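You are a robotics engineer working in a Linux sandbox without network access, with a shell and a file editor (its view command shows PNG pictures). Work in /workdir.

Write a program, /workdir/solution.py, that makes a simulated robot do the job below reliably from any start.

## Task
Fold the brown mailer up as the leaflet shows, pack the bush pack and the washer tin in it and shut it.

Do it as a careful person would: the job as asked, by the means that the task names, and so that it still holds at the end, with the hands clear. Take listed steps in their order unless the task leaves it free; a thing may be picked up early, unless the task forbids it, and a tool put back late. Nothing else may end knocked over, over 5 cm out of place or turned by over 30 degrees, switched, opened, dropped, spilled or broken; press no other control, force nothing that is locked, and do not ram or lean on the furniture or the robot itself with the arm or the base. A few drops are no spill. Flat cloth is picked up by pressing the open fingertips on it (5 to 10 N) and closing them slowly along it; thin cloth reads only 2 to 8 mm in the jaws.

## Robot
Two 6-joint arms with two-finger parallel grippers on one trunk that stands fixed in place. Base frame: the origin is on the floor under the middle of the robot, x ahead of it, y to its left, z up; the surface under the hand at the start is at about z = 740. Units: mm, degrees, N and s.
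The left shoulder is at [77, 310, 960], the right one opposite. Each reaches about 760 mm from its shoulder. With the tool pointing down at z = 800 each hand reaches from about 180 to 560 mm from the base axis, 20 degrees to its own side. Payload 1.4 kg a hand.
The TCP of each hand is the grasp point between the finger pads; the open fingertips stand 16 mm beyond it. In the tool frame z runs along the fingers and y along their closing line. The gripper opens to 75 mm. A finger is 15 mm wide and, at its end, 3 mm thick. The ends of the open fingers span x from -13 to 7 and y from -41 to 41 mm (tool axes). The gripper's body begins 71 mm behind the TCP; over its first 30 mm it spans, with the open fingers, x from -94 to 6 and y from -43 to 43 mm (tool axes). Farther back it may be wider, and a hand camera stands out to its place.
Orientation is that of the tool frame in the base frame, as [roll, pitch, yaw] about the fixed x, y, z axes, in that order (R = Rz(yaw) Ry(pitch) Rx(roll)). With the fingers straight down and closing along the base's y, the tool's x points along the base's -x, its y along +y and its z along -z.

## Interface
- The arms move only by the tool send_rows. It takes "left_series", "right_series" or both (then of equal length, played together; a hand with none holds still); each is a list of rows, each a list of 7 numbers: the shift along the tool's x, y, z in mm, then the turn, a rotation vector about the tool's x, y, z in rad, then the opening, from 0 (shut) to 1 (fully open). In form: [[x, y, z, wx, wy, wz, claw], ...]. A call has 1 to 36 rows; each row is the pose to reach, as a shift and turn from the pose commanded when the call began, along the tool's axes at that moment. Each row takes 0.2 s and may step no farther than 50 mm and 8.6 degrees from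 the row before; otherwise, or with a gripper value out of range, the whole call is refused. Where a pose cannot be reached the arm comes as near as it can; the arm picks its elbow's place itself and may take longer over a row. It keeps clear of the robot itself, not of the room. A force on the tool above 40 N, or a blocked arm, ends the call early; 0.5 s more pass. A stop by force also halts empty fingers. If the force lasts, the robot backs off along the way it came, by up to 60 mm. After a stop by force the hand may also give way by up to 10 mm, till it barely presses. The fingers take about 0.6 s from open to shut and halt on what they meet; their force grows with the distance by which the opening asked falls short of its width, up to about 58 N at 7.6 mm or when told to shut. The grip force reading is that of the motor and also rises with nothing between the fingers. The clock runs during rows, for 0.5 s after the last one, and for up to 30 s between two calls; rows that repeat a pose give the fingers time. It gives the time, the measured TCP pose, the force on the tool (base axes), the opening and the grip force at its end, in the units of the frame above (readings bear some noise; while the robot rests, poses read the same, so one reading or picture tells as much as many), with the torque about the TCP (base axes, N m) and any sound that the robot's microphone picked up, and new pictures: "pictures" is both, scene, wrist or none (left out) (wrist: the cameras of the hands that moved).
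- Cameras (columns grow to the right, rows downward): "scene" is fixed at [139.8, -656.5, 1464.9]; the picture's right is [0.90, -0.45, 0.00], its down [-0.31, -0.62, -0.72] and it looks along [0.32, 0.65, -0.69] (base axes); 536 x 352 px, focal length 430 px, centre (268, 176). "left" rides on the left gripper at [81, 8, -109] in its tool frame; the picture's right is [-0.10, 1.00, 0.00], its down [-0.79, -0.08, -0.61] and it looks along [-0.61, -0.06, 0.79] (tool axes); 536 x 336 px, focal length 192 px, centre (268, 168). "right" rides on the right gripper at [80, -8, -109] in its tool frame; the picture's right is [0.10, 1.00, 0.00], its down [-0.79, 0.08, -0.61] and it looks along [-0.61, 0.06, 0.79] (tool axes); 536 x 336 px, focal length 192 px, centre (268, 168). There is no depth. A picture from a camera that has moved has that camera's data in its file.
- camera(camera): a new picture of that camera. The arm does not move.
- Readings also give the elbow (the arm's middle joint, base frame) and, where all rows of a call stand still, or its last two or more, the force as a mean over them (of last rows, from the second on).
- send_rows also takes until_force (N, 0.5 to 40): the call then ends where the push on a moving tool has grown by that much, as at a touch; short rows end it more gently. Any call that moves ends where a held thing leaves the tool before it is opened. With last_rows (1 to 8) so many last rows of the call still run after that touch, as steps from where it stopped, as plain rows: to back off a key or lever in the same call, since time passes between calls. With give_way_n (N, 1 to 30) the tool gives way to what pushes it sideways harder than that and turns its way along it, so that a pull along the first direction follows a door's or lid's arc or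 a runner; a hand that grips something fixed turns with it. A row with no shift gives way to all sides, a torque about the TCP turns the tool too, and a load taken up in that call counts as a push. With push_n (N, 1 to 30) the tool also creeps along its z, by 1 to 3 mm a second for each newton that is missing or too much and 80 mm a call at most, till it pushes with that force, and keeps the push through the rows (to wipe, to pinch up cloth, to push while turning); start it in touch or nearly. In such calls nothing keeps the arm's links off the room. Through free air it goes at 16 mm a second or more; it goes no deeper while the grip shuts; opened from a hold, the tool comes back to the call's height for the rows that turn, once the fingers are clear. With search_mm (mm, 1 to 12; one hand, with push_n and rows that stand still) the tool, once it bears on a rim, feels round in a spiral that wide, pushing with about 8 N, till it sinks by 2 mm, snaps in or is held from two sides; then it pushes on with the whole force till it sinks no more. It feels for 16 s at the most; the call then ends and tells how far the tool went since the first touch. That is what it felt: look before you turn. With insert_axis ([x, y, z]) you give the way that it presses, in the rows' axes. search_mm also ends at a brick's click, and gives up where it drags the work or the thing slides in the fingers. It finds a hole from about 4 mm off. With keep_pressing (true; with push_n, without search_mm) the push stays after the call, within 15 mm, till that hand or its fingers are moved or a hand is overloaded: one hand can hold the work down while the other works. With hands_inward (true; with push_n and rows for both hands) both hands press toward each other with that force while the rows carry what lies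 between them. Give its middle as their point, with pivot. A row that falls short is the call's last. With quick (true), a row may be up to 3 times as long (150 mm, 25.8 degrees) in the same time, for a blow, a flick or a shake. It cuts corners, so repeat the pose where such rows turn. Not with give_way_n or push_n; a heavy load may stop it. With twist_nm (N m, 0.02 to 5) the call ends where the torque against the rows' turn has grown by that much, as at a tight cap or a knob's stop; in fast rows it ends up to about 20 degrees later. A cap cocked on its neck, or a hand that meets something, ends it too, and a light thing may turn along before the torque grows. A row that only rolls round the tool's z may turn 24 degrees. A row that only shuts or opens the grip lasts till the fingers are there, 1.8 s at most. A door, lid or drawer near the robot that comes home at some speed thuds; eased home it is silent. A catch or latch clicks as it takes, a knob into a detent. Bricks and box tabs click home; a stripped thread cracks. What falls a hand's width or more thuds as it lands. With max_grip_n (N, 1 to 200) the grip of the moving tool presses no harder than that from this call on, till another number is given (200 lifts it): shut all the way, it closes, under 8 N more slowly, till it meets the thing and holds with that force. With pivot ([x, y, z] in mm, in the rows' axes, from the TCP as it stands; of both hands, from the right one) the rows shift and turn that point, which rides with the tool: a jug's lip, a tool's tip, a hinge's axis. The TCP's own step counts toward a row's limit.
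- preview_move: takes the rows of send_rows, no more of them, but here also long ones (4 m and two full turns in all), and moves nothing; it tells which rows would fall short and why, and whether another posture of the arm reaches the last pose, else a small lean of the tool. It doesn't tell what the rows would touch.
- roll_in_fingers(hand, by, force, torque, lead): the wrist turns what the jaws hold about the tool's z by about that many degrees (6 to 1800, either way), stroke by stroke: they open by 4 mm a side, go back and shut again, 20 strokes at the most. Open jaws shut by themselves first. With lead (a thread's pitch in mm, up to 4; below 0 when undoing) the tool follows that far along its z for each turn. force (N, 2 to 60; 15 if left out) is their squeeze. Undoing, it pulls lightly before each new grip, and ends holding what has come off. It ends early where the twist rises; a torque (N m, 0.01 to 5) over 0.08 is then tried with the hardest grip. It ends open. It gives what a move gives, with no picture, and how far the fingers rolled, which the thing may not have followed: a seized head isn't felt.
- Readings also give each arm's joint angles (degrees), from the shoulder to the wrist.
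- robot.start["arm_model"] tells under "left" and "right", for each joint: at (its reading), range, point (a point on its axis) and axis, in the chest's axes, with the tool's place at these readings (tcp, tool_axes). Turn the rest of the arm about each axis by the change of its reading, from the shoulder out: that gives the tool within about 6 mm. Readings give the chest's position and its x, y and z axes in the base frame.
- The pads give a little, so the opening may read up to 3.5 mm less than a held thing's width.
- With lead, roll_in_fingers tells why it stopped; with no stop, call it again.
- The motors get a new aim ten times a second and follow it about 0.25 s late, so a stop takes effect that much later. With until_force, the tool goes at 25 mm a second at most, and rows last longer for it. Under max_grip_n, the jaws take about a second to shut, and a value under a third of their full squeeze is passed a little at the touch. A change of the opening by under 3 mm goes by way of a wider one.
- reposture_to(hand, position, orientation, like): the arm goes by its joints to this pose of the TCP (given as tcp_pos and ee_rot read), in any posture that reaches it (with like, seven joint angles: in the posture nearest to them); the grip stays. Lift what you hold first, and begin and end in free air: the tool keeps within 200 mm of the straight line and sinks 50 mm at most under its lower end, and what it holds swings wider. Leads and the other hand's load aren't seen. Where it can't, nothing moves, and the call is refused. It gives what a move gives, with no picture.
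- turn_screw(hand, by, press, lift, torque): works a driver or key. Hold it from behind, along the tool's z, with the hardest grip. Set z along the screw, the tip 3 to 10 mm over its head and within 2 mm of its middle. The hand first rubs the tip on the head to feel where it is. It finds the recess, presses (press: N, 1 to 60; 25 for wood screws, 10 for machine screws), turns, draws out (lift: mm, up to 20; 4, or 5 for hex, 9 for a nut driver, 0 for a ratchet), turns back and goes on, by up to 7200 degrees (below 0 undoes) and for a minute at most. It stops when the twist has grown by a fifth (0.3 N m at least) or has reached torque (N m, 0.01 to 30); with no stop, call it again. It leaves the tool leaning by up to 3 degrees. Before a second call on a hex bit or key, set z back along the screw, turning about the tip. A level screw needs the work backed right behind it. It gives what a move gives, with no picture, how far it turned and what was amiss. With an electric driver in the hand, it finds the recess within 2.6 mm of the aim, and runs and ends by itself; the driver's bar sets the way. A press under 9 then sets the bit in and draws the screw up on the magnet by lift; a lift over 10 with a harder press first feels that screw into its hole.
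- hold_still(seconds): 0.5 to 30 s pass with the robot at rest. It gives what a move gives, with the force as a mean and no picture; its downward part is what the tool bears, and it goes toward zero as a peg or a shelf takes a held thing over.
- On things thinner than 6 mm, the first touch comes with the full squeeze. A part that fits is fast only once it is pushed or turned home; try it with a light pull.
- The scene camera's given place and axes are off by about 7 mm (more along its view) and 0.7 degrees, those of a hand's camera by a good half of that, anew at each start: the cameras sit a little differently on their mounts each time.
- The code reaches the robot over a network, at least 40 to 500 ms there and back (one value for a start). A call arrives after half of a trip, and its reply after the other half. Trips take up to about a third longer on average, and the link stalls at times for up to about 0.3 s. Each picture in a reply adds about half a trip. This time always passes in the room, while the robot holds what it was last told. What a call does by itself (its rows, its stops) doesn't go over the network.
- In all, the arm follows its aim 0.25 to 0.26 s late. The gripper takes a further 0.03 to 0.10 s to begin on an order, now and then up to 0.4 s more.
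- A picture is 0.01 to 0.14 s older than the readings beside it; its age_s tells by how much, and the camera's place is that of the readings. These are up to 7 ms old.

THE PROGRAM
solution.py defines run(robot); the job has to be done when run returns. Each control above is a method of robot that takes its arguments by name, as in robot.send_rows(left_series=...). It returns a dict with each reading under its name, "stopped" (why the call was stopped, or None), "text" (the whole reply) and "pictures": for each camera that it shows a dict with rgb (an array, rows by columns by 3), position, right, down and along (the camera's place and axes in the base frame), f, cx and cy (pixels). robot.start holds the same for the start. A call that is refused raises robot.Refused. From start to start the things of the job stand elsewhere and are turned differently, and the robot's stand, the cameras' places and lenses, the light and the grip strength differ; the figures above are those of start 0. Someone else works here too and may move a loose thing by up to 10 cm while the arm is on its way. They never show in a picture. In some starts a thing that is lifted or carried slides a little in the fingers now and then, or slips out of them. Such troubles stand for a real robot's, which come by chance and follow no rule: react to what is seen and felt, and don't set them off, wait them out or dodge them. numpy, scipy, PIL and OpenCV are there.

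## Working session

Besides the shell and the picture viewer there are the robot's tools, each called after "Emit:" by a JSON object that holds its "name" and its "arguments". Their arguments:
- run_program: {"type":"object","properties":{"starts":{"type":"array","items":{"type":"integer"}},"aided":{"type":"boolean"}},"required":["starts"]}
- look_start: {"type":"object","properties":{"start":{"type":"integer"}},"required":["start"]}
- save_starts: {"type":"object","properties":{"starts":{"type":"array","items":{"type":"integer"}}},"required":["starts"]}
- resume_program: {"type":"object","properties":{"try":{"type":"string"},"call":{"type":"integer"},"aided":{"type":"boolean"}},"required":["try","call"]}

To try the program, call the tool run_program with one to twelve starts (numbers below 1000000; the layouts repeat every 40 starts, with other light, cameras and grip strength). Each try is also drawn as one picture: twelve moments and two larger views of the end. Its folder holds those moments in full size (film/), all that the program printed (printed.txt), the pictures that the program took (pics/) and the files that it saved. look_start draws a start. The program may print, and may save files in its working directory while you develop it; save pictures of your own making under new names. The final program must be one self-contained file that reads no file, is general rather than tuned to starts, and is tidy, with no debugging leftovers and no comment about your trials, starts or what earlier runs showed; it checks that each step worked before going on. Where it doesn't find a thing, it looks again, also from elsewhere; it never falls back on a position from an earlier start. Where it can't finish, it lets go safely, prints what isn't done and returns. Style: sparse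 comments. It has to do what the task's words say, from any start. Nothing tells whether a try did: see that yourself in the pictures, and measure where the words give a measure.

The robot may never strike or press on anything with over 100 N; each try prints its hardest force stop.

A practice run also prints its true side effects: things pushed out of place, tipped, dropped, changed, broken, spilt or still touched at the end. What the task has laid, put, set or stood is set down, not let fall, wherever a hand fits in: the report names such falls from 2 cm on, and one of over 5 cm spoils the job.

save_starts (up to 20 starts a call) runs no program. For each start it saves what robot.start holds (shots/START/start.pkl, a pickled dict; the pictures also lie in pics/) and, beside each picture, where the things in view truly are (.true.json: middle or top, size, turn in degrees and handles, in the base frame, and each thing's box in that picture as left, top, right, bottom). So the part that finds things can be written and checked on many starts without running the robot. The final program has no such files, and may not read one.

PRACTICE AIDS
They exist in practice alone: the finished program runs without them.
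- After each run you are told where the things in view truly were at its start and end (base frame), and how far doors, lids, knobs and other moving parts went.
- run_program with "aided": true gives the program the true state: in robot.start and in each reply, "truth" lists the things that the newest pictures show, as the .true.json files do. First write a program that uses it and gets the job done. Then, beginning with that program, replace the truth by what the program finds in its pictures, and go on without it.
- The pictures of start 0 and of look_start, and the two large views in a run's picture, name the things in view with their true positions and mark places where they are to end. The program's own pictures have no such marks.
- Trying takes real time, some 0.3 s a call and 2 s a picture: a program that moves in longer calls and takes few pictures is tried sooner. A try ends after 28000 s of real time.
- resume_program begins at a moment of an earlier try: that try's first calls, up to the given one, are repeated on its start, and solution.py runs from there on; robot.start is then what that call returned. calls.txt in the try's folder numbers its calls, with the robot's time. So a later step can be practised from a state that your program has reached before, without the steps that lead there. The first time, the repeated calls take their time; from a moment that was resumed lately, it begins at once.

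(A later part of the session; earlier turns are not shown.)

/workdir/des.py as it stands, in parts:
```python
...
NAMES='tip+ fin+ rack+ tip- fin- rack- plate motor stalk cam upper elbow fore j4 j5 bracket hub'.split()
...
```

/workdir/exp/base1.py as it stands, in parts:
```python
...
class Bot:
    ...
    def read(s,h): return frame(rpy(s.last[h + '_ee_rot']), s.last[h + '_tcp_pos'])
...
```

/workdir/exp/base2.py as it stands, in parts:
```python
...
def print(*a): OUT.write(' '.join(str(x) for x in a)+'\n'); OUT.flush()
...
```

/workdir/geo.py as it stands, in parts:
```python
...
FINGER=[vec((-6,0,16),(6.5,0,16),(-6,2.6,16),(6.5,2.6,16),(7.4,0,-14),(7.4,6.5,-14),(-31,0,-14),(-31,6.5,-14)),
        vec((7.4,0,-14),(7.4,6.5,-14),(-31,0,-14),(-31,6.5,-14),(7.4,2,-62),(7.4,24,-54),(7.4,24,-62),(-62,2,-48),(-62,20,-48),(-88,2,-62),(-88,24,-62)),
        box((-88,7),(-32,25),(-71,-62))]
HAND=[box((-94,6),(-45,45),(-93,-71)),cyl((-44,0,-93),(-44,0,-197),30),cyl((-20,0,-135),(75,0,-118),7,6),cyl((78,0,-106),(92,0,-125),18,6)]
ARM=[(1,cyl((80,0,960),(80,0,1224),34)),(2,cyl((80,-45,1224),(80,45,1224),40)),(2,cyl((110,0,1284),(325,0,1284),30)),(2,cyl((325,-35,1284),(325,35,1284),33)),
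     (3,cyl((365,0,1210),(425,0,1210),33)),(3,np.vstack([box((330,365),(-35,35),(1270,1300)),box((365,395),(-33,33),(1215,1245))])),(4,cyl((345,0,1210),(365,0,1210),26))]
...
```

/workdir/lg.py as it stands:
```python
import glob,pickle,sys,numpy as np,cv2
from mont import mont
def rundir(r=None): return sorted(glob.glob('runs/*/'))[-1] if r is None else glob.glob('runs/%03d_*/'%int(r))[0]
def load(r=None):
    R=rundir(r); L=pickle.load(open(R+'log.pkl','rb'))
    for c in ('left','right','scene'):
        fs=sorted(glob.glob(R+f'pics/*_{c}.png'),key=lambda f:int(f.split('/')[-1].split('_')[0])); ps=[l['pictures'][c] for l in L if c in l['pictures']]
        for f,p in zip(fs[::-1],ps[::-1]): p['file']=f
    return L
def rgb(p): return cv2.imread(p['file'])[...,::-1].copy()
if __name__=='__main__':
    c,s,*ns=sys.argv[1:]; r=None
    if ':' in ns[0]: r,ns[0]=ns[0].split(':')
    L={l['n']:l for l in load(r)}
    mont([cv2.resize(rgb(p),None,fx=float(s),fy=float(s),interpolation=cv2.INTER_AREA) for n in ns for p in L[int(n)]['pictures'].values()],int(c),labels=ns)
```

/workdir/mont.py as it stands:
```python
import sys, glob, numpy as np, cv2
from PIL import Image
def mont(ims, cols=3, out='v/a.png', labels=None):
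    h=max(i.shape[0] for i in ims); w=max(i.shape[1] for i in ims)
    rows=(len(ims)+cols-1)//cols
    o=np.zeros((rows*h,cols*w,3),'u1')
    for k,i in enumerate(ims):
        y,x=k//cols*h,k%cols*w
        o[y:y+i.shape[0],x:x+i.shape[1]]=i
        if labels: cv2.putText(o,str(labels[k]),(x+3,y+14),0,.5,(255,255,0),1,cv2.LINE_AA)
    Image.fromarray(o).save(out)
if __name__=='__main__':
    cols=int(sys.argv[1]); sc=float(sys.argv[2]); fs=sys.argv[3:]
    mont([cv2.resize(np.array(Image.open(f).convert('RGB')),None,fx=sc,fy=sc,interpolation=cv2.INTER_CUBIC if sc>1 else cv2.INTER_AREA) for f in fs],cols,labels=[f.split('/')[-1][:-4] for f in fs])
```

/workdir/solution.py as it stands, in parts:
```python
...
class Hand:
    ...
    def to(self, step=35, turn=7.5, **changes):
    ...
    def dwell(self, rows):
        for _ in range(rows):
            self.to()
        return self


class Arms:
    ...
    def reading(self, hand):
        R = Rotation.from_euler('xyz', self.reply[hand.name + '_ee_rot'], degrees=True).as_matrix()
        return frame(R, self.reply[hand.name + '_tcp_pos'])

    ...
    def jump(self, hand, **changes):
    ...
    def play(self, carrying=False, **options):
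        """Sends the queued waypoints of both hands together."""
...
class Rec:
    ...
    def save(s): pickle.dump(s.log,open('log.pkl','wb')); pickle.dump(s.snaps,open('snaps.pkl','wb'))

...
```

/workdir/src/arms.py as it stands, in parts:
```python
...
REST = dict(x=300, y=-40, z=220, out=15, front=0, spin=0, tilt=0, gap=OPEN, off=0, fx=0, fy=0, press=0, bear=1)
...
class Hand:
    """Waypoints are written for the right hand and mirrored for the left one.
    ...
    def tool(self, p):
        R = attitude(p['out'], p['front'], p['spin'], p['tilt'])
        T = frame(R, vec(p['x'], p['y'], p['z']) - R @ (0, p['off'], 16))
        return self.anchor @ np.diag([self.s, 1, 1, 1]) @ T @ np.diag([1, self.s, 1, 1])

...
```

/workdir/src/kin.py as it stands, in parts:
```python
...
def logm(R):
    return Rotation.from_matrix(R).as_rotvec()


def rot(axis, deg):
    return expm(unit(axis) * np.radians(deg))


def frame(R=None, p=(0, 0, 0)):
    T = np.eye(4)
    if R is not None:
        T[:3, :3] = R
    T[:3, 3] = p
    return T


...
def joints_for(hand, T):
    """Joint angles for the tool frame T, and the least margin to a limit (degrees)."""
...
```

```bash
cd /workdir && python3 - <<'E'
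import cv2
a=cv2.imread('runs/041_start19/film.png'); print(a.shape)
from lg import *
L={l['n']:l for l in load()}
s=rgb(L[316]['pictures']['scene'])[150:290,200:420]; s=cv2.resize(s,(528,336),interpolation=cv2.INTER_CUBIC)
cv2.imwrite('v/a.png',np.hstack([s,rgb(L[310]['pictures']['right'])])[...,::-1])
print([t['name'] for t in L[316]['truth']])
E
```

```text
(1000, 1280, 3)
['brown mailer', 'washer tin', 'brown mailer right wall top', 'brown mailer left wall top', 'brown mailer right front ear', 'brown mailer right inner wall', 'brown mailer right lid wing', 'brown mailer left outer wall', 'brown mailer left front ear', 'sealing sleeve', 'brown mailer right back ear', 'brown mailer left inner wall', 'brown mailer left lid wing', 'brown mailer left back ear', 'test nipple', 'sealing sleeve']
```

View /workdir/v/a.png

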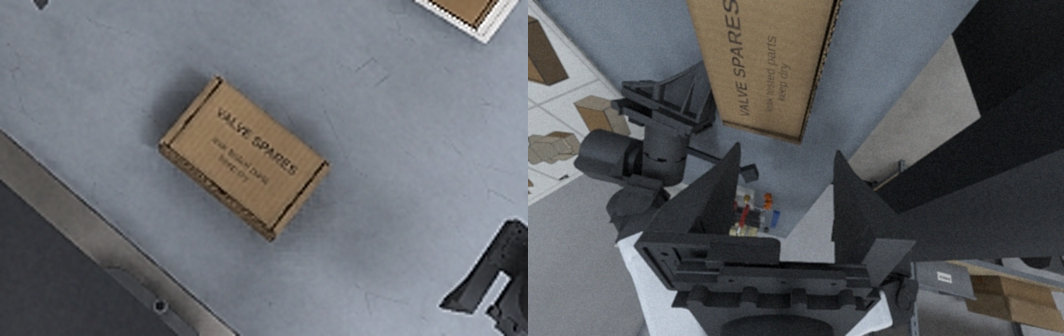

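```bash
cd /workdir && cp -r src src_aided_ok && cat cal.py fing.py | cut -c1-260 && cat mont.py && cat > t.py <<'E'
import pickle,json,numpy as np,cv2
from mont import mont
ims=[]
for n in range(40):
    s=pickle.load(open(f'shots/{n}/start.pkl','rb')); p=s['pictures']['scene']
    x,y=np.meshgrid(np.arange(900,0,-6.),np.arange(750,-750,-6.),indexing='ij'); P=np.stack([x,y,x*0+740],-1)-p['position']
    z=P@p['along']; im=cv2.remap(np.asarray(p['rgb'],'u1'),(p['cx']+p['f']*(P@p['right'])/z).astype('f4'),(p['cy']+p['f']*(P@p['down'])/z).astype('f4'),cv2.INTER_LINEAR)
    cv2.circle(im,(125,int((900-375)/6)),2,(255,0,0),-1)
    ims.append(im)
mont(ims,6,labels=list(map(str,range(40))))
E
python3 t.py
```

```text
import sys; sys.path.insert(0,'src')
from kin import *
from mont import mont
import pickle, json
np.set_printoptions(precision=2,suppress=True,linewidth=200)
def rpy(a): return Rotation.from_euler('xyz', a, degrees=True).as_matrix()
HALF=vec((0,-108),(5.5,-109.5),(9.5,-113.5),(11,-118.5),(85,-118.5),(85,-117),(108,-116),(133,-102),(133,-63),(130,-57),(130,-55.5),(153,-55.5),(153,-51),(223,-49),(223,49),(153,51),(153,55.5),(130,55.5),(130,57),(133,63),(133,102),(108,116),(85,117),(78,120),
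def samples(H,step=4):
    P=np.vstack([H,H[-2:0:-1]*[-1,1]]); o=[];n=[];idx=[]
    for i,(a,b) in enumerate(zip(P,np.roll(P,-1,0))):
        L=np.linalg.norm(b-a)
        if L<5.5: continue
        k=max(1,int((L-4)/step))
        for t in (2+(np.arange(k)+.5)/k*(L-4))/L:
            o.append([*(a+(b-a)*t),0]); n.append([(b-a)[1]/L,-(b-a)[0]/L,0]); idx.append((i,t))
    return np.array(o),np.array(n),np.array(idx)
def camT(p):
    R=np.array([p['right'],p['down'],p['along']]).T
    u,_,v=np.linalg.svd(R)
    return frame(u@v,p['position'])
def proj(p,C,P):
    c=apply(C,P); z=np.maximum(c[...,2:],1)
    return c[...,:2]/z*p['f']+[p['cx']-.5,p['cy']-.5]
def samp(im,uv): return cv2.remap(im,uv[...,0].astype('f4'),uv[...,1].astype('f4'),cv2.INTER_LINEAR,borderMode=cv2.BORDER_CONSTANT,borderValue=np.nan)
def fit(p,M,H=HALF,ranges=(25,15,8,4,3,3)):
    P0,N,idx=samples(H)
    rgb=p['rgb'].astype('f4')
    F=np.log(rgb[...,0]+8)-np.log(rgb[...,2]+8); V=rgb.mean(2)
    F=cv2.GaussianBlur(F,(0,0),.6)
    C=inv(camT(p))@M
    dark=np.percentile(V[:130],50)*.5
    for r in ranges:
        eye=inv(C)[:3,3]
        P=P0.copy(); P[:,2]=np.where(((eye-P)*N).sum(1)>0,0,3)
        uv=proj(p,C,P); t=proj(p,C,P+np.cross(Z,N))-uv; sc=np.linalg.norm(t,axis=1); t/=sc[:,None]+1e-9
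        n=np.c_[t[:,1],-t[:,0]]; n*=np.sign(((proj(p,C,P+N)-uv)*n).sum(1))[:,None]
        s=np.arange(-r-3,r+3.01,.5)
        pts=uv[:,None]+n[:,None]*s[None,:,None]
        f=samp(F,pts); v=samp(V,pts)
        g=np.nan_to_num(f[:,4:-8]+f[:,2:-10]*.5-f[:,8:-4]-f[:,10:-2]*.5)/1.5
        g[np.nan_to_num(np.minimum(v[:,:-12],v[:,12:]))<dark]=0
        k=np.clip((g*(1-.3*(s[6:-6]/r)**2)).argmax(1),1,g.shape[1]-2); i=np.arange(len(k))
        a,b,c=g[i,k-1],g[i,k],g[i,k+1]
        off=s[6:-6][k]+.5*np.clip(.5*(a-c)/(a-2*b+c-1e-9),-1,1)
        ok=(b>.22)&(a>0)&(c>0)&(apply(C,P)[:,2]>30)
        tg=uv+n*off[:,None]
        if ok.sum()<20: return None
        res=lambda x:((proj(p,frame(expm(x[:3]),x[3:]*200)@C,P[ok])-tg[ok])*n[ok]).sum(1)
        o=least_squares(res,np.zeros(6),loss='cauchy',f_scale=r/6)
        C=frame(expm(o.x[:3]),o.x[3:]*200)@C
    return dict(C=C,ok=ok,res=o.fun,tg=tg[ok],n=n[ok],idx=idx[ok],z=P[ok,2],uv=proj(p,C,P))
if __name__=='__main__':
    out=[];ims=[]
    for run in ('004_start19','004_start17'):
        L=pickle.load(open(f'runs/{run}/log.pkl','rb'))
        m=L[0]['truth'][0]; M=frame(rot(Z,m['yaw']),[*m['centre'][:2],740])
        for l in L:
            for h,p in l['pictures'].items():
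                if h=='scene': continue
                r=fit(p,M)
                if r is None or r['ok'].sum()<120 or np.median(abs(r['res']))>.5: continue
                T=frame(rpy(l[h+'_ee_rot']),l[h+'_tcp_pos']); K=inv(T)@camT(p); Tt=M@inv(r['C'])@inv(K)
                print(run[-2:],h[0],l['n'],r['ok'].sum(),round(np.median(abs(r['res'])),2),(Tt-T)[:3,3].round(1),np.degrees(logm((inv(T)@Tt)[:3,:3])).round(1))
                out.append(dict(r,run=run,h=h,l={k:v for k,v in l.items() if k!='pictures'},p={k:v for k,v in p.items() if k!='rgb'},M=M,T=T,K=K))
                im=p['rgb'].copy()
                for u in r['uv'][r['ok']]: cv2.circle(im,tuple(np.round(u).astype(int)),0,(255,0,0))
                ims.append(im)
    pickle.dump(out,open('v/cal.pkl','wb')); mont(ims[::14][:6],3)
from cal import *
from scipy.sparse import lil_matrix
K0={}
for h in HANDS:
    s=SIDE[h]; R=np.array([[-0.0976*s,-0.7869,-0.6093],[0.9952,-0.0772*s,-0.0598*s],[0,-0.6122,0.7907]]); u,_,v=np.linalg.svd(R); K0[h]=frame(u@v,(80.1,7.95*s,-109.5))
px=vec((375,622),(210,440),(245,383),(476,172),(543,82),(552,82),(567,130),(568,250),(564,530),(770,530),(770,460),(795,437),(988,426),(956,200),(947,90),(953,51),(961,51),(1035,142),(1235,290),(1295,362),(1367,473),(1248,642))/4+[80,130]
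dep=vec(115,85,92,130,147,147,145,140,125, 80,80,82,80,140,143,143,143,126,92,85,76,110)
sg=np.r_[[-1]*9,[1]*13]
V0=apply(K0['left'],np.c_[(px-[267.5,167.5])/191.7,np.ones(len(px))]*dep[:,None]); V0[:,1]-=sg*37.45
idx=[]
for i in range(len(px)-1):
    if i==8: continue
    L=np.linalg.norm(px[i+1]-px[i]); k=max(1,int(L/4))
    idx+=[(i,(j+.5)/k) for j in range(k)]
idx=np.array(idx); I=idx[:,0].astype(int); Tt=idx[:,1:]
def model(V,h,op):
    V=(V+np.outer(sg,Y)*op/2)*[1,SIDE[h],1]
    return V[I]*(1-Tt)+V[I+1]*Tt, V[I+1]-V[I]
pics=[]
for s in range(40):
    d=pickle.load(open(f'shots/{s}/start.pkl','rb'))
    for h in HANDS: pics.append(((s,h),d['pictures'][h],d[h+'_opening']))
for s in (19,17):
    for l in pickle.load(open(f'runs/004_start{s}/log.pkl','rb'))[1:]:
        for h,p in l['pictures'].items():
            if h!='scene': pics.append(((s,h),p,l[h+'_opening']))
cams={k:np.zeros(6) for k,_,_ in pics}
def KK(h,x): return inv(K0[h]@frame(expm(np.radians(x[:3])),x[3:]))
def meas(V,k,p,op,r):
    h=k[1]; P,D=model(V,h,op); C=KK(h,cams[k]); uv=proj(p,C,P); t=proj(p,C,P+D*.01)-uv; t/=np.linalg.norm(t,axis=1)[:,None]
    n=np.c_[t[:,1],-t[:,0]]*SIDE[h]
    G=p['rgb'].astype('f4').max(2); s=np.arange(-r-1,r+1.01,.5)
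    f=samp(G,uv[:,None]+n[:,None]*s[None,:,None]); g=np.nan_to_num(f[:,3:-1]-f[:,1:-3]); sc=np.nan_to_num(g/(f[:,:-4]+30))
    j=np.clip(sc.argmax(1),2,g.shape[1]-3); i=np.arange(len(j)); j=j+(g[i,j+1]>g[i,j])
    a,b,c=g[i,j-1],g[i,j],g[i,j+1]; off=s[2:-2][j]+.5*np.clip(.5*(a-c)/(a-2*b+c-1e-9),-1,1)
    ok=b>12
    if op<60: ok&=~np.isin(I,(0,9,10,11,20))&~((I==7)&(Tt[:,0]>.5))
    if op<10: ok&=np.isin(I,(2,3,16,17,18))
    return ok,(uv+n*off[:,None])[ok],n[ok]
sig=np.r_[[.4]*3,[4]*3]
def res(V,x,k,p,op,m): return ((proj(p,KK(k[1],x),model(V,k[1],op)[0][m[0]])-m[1])*m[2]).sum(1)
V=V0.copy(); keys=list(cams)
for it in range(3):
    for k,p,op in pics[:80]:
        for r in (22,14,8,4):
            m=meas(V,k,p,op,r)
            cams[k]=least_squares(lambda x:np.r_[res(V,x,k,p,op,m),x/sig*r/6],cams[k],loss='soft_l1',f_scale=r/8).x
    for r in (5,2):
        ms=[meas(V,k,p,op,r) for k,p,op in pics]; nv=V.size
        def f(x):
            V=V0+x[:nv].reshape(-1,3); c=x[nv:].reshape(-1,6)
            rr=np.concatenate([res(V,c[keys.index(k)],k,p,op,m) for (k,p,op),m in zip(pics,ms)])/.3
            return np.r_[np.sign(rr)*np.sqrt(np.log1p(rr*rr)),x[:nv]/6,(c/sig).ravel()]
        x0=np.r_[(V-V0).ravel(),np.ravel([cams[k] for k in keys])]
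        S=lil_matrix((len(f(x0)),len(x0)),dtype=int); a=0
        for (k,_,_),m in zip(pics,ms):
            n=m[0].sum(); S[a:a+n,:nv]=1; j=nv+6*keys.index(k); S[a:a+n,j:j+6]=1; a+=n
        for j in range(len(x0)): S[a+j,j]=1
        from scipy.optimize._numdiff import approx_derivative
        for _ in range(6):
            J=approx_derivative(f,x0,method='2-point',abs_step=1e-5,sparsity=S); x0=x0-np.linalg.solve((J.T@J).toarray(),J.T@f(x0))*.7
        V=V0+x0[:nv].reshape(-1,3); cams=dict(zip(keys,x0[nv:].reshape(-1,6)))
    c=np.array(list(cams.values())); print(c.mean(0),c.std(0))
print(V.round(2).tolist())
print(sorted([(round(np.median(abs(res(V,cams[k],k,p,op,m))),2),int(m[0].sum()),k) for (k,p,op),m in zip(pics[:80],ms)])[::-1][:8])
for s in (19,17):
    for h in HANDS: print(s,h,cams[s,h])
pickle.dump((V,cams),open('v/fing.pkl','wb'))
import sys, glob, numpy as np, cv2
from PIL import Image
def mont(ims, cols=3, out='v/a.png', labels=None):
    h=max(i.shape[0] for i in ims); w=max(i.shape[1] for i in ims)
    rows=(len(ims)+cols-1)//cols
    o=np.zeros((rows*h,cols*w,3),'u1')
    for k,i in enumerate(ims):
        y,x=k//cols*h,k%cols*w
        o[y:y+i.shape[0],x:x+i.shape[1]]=i
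        if labels: cv2.putText(o,str(labels[k]),(x+3,y+14),0,.5,(255,255,0),1,cv2.LINE_AA)
    Image.fromarray(o).save(out)
if __name__=='__main__':
    cols=int(sys.argv[1]); sc=float(sys.argv[2]); fs=sys.argv[3:]
    mont([cv2.resize(np.array(Image.open(f).convert('RGB')),None,fx=sc,fy=sc,interpolation=cv2.INTER_CUBIC if sc>1 else cv2.INTER_AREA) for f in fs],cols,labels=[f.split('/')[-1][:-4] for f in fs])
```

View /workdir/v/a.png

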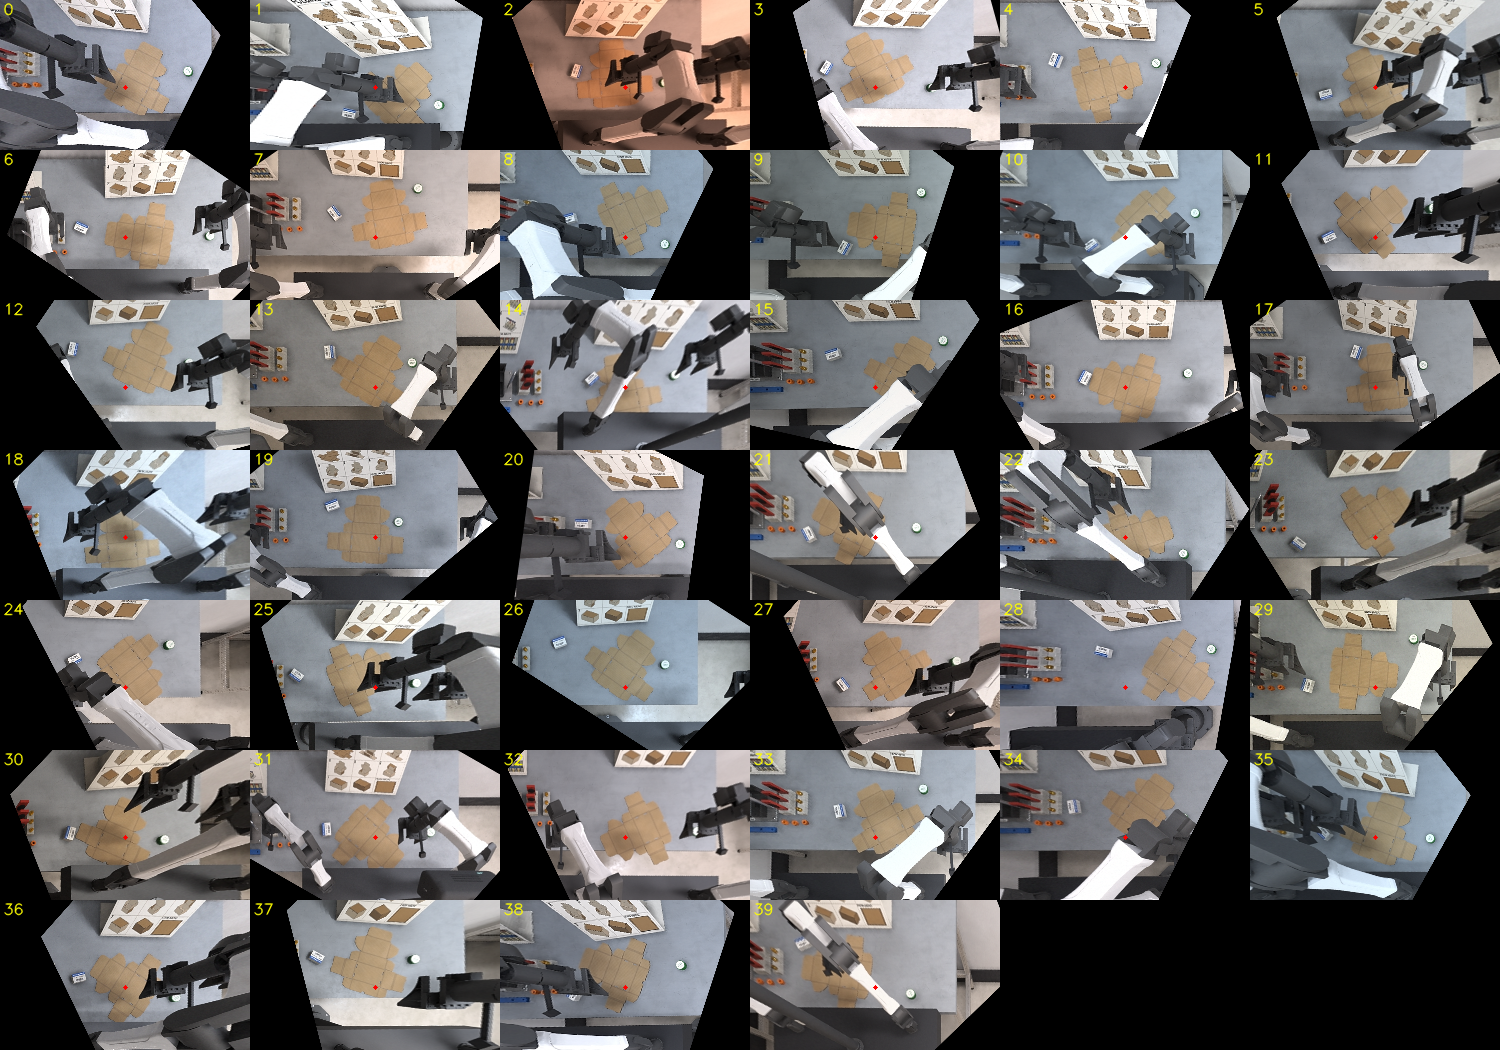

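```bash
cd /workdir && cat cal3.py | cut -c1-240; cat > t.py <<'E'
from des import *
import pickle
S=[pickle.load(open(f'shots/{n}/start.pkl','rb')) for n in range(40)]
for k in ('left_tcp_pos','right_tcp_pos','chest position'): a=np.array([s[k] for s in S]); print(k,a.min(0),a.max(0))
a=np.array([np.degrees(logm(np.array(s['chest axes']).T)) for s in S]); print(np.round(a.min(0)*100),np.round(a.max(0)*100))
for c in ('left','scene'): a=np.array([[s['pictures'][c][k] for k in ('f','cx','cy')]+list(s['pictures'][c]['position']) for s in S]); print(a.min(0),a.max(0))
print(pickle.load(open('v/fing.pkl','rb'))[0].round(1).tolist())
H=Hand('right',frame(rot(Z,-90),(375,0,740)))
for p in [dict(x=220,y=-70,z=280,out=0),dict(x=220,y=30,z=280,out=0,front=20),dict(x=240,y=0,z=200,out=30,front=10,spin=40),dict(x=200,y=0,z=220,out=10,spin=100),dict(x=180,y=-60,z=200,out=20,spin=-50),{}]:
    print(joints_for('right',H.tool(REST|p)))
for n,P in zip(NAMES[6:10],HAND): print(n,P.min(0),P.max(0))
for P in FINGER: print(P.min(0),P.max(0))
for n,(k,P) in zip(NAMES[10:],ARM): print(n,k,P.min(0),P.max(0))
E
python3 t.py
```

```text
from cal import *
D=pickle.load(open('v/cal2.pkl','rb')); V,cams=pickle.load(open('v/fing.pkl','rb'))
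K0={}
for h in HANDS:
    s=SIDE[h]; R=np.array([[-0.0976*s,-0.7869,-0.6093],[0.9952,-0.0772*s,-0.0598*s],[0,-0.6122,0.7907]]); u,_,v=np.linalg.svd(R); K0[h]=frame(u@v,(80.1,7.95*s,-109.5))
def grav(h,q):
    T,A,P=chain(h,q)
    ms=[(1.4,(P[1]+P[2])/2,2),(1.0,(P[2]+P[3])/2,3),(.45,(P[3]+P[4])/2+A[4]*SIDE[h]*40,4),(.4,P[4],5),(.6,apply(T,(-35,0,-110)),6)]
    return np.array([sum(m*9.81e-3*np.cross(c-P[j],-Z)@A[j] for m,c,k in ms if j<k) for j in range(6)])
for d in D:
    d['q']=joints_for(d['h'],d['T'])[0]; d['g']=grav(d['h'],d['q'])
    d['lag']=joints_for(d['h'],d['l']['cmd'][d['h']])[0]-d['q']
print(np.std([(inv(K0[d['h']])@d['K'])[:3,3] for d in D],0),np.std([d['q']-np.delete(d['l'][d['h']+'_joint angles'],2) for d in D],0))
for run in ('004_start19','004_start17'):
    S=[d for d in D if d['run']==run and d['l']['n']>0]
    for use in ((0,0,0),(1,0,0),(1,1,0),(1,1,1)):
        def model(x,d):
            h=d['h']; y=x[3:].reshape(2,-1)[HANDS.index(h)]; c=cams[int(run[-2:]),h]
            dq=y[:6]+use[0]*y[9:15]*(d['g']-[0,9,4.7,.4,0,0])+use[1]*y[15:21]*np.tanh(d['g']/.05)*[0,0,0,1,1,1]+use[2]*y[21:27]*np.tanh(d['lag']/.1)
            return chain(h,d['q']+dq)[0], frame(expm(np.radians(y[6:9])))@K0[h]@frame(expm(np.radians(c[:3])),c[3:]), d['M']@frame(rot(Z,x[0]),(x[1],x[2],0))
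        sig=np.r_[.3,.3,.3,np.tile(np.r_[[3]*6,[.15]*3,[1]*18],2)]
        def err(x,d):
            T,K,M=model(x,d); Tt=M@inv(d['C'])@inv(K)
            return np.r_[(Tt-T)[:3,3],np.degrees(logm((inv(T)@Tt)[:3,:3]))]
        o=least_squares(lambda x:np.concatenate([err(x,d)/[.7,.7,.7,.2,.2,.2] for d in S]+[x/sig]),np.zeros(57),method='lm',max_nfev=200)
        for i,h in enumerate(HANDS):
            E=np.array([err(o.x,d) for d in S if d['h']==h]); y=o.x[3:].reshape(2,-1)[i]
            print(run,h,use,'rms',np.sqrt((E**2).mean(0)),'off',y[:6],y[6:9],o.x[:3])
            if sum(use)==3: print('  grav',y[9:15],'back',y[15:21],'lag',y[21:])
left_tcp_pos [220.4  15.5 950. ] [ 376.6  566.2 1023.1]
right_tcp_pos [ 174.4 -575.7  951.7] [ 372.6  -11.4 1024.1]
chest position [ -0.3  -0.2 959.8] [  0.1   0.3 960.3]
[0. 0. 0.] [0. 0. 2.]
[ 191.7  268.   168.   141.6   23.1 1059.3] [ 191.7  268.   168.   295.2  571.9 1132.1]
[  316.    268.    176.   -511.6 -1052.8  1378.7] [ 483.6  268.   176.   389.  1080.  2206.2]
[[-43.5, -24.0, -61.7], [5.6, -24.4, -61.5], [7.6, -22.5, -55.0], [7.4, -5.6, -14.4], [7.1, -1.1, 11.0], [16.6, -1.1, 18.8], [15.4, -0.8, 23.3], [-9.7, 0.6, 12.8], [-48.6, -1.1, -35.3], [5.8, -33.9, -70.8], [4.9, -34.9, -64.6], [6.9, -31.9, -64.2], [5.3, -10.9, -63.1], [-30.1, 0.9, -14.5], [-6.0, 0.4, 15.4], [2.6, 0.6, 16.4], [7.2, 2.2, 11.0], [7.4, 7.0, -14.6], [7.6, 21.4, -49.4], [4.4, 24.5, -51.9], [3.4, 25.1, -69.0], [-51.0, 26.3, -68.0]]
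(array([15.5,  7.3, 84. , 88.7, 90. , 15.5]), np.float64(-0.7040508483254939))
(array([13.9,  9.4, 81.6, 69.5, 94.7, 13.1]), np.float64(18.473911258102547))
(array([ -1.5,   7.2, 104.4,  57.7,  60.2, -35.9]), np.float64(30.30540537095434))
(array([ 19.9,  10.9,  92.4,  73.2,  80.6, -79.9]), np.float64(14.79652304384281))
(array([  5.2,   3.2, 112. ,  62.9,  70.1,  55.6]), np.float64(25.06288937010295))
(array([-8.4, 11.6, 94.1, 76.5, 75.2, -8.7]), np.float64(11.455264805269223))
plate [-94. -45. -93.] [  6.  45. -71.]
motor [ -74.  -30. -197.] [-14.  30. -93.]
stalk [ -21.2   -6.3 -141.9] [  76.2    6.3 -111.1]
cam [  63.6  -16.3 -135.6] [106.4  16.3 -95.4]
[-31.   0. -14.] [ 7.4  6.5 16. ]
[-88.   0. -62.] [  7.4  24.  -14. ]
[-88. -32. -71.] [  7.  25. -62.]
upper 1 [ 46. -34. 960.] [ 114.   34. 1224.]
elbow 2 [  40.6  -45.  1184.6] [ 119.4   45.  1263.4]
fore 2 [ 110.  -30. 1254.] [ 325.   30. 1314.]
j4 2 [ 292.5  -35.  1251.5] [ 357.5   35.  1316.5]
j5 3 [ 365.  -33. 1177.] [ 425.   33. 1243.]
bracket 3 [ 330.  -35. 1215.] [ 395.   35. 1300.]
hub 4 [ 345.  -26. 1184.] [ 365.   26. 1236.]
```

```bash
cd /workdir && python3 - <<'E'
src=''.join(open(f'src/{m}.py').read() for m in 'kin card arms dev'.split())+'''
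def run(robot):
    r=Rec(robot); a=Arms(r,frame(rot(Z,-90),(375,0,740)))
    for h in sorted(a.hands,key=lambda h:-abs(a.reading(h)[1,3])): a.jump(h)
    for p in [dict(x=260,y=-70,z=260,out=0,front=4),dict(x=260,y=20,z=270,out=0,front=20),dict(x=200,y=0,z=200,out=25,front=10,spin=40),dict(x=170,y=0,z=220,out=10,spin=100),dict(x=190,y=-60,z=200,out=25,spin=-40)]:
        for h in a.hands: h.to(**REST|p).dwell(2)
        a.play(pictures='wrist')
    r.save()
'''
open('solution.py','w').write(src)
E
python3 dry.py
```

```text
(no output)
```

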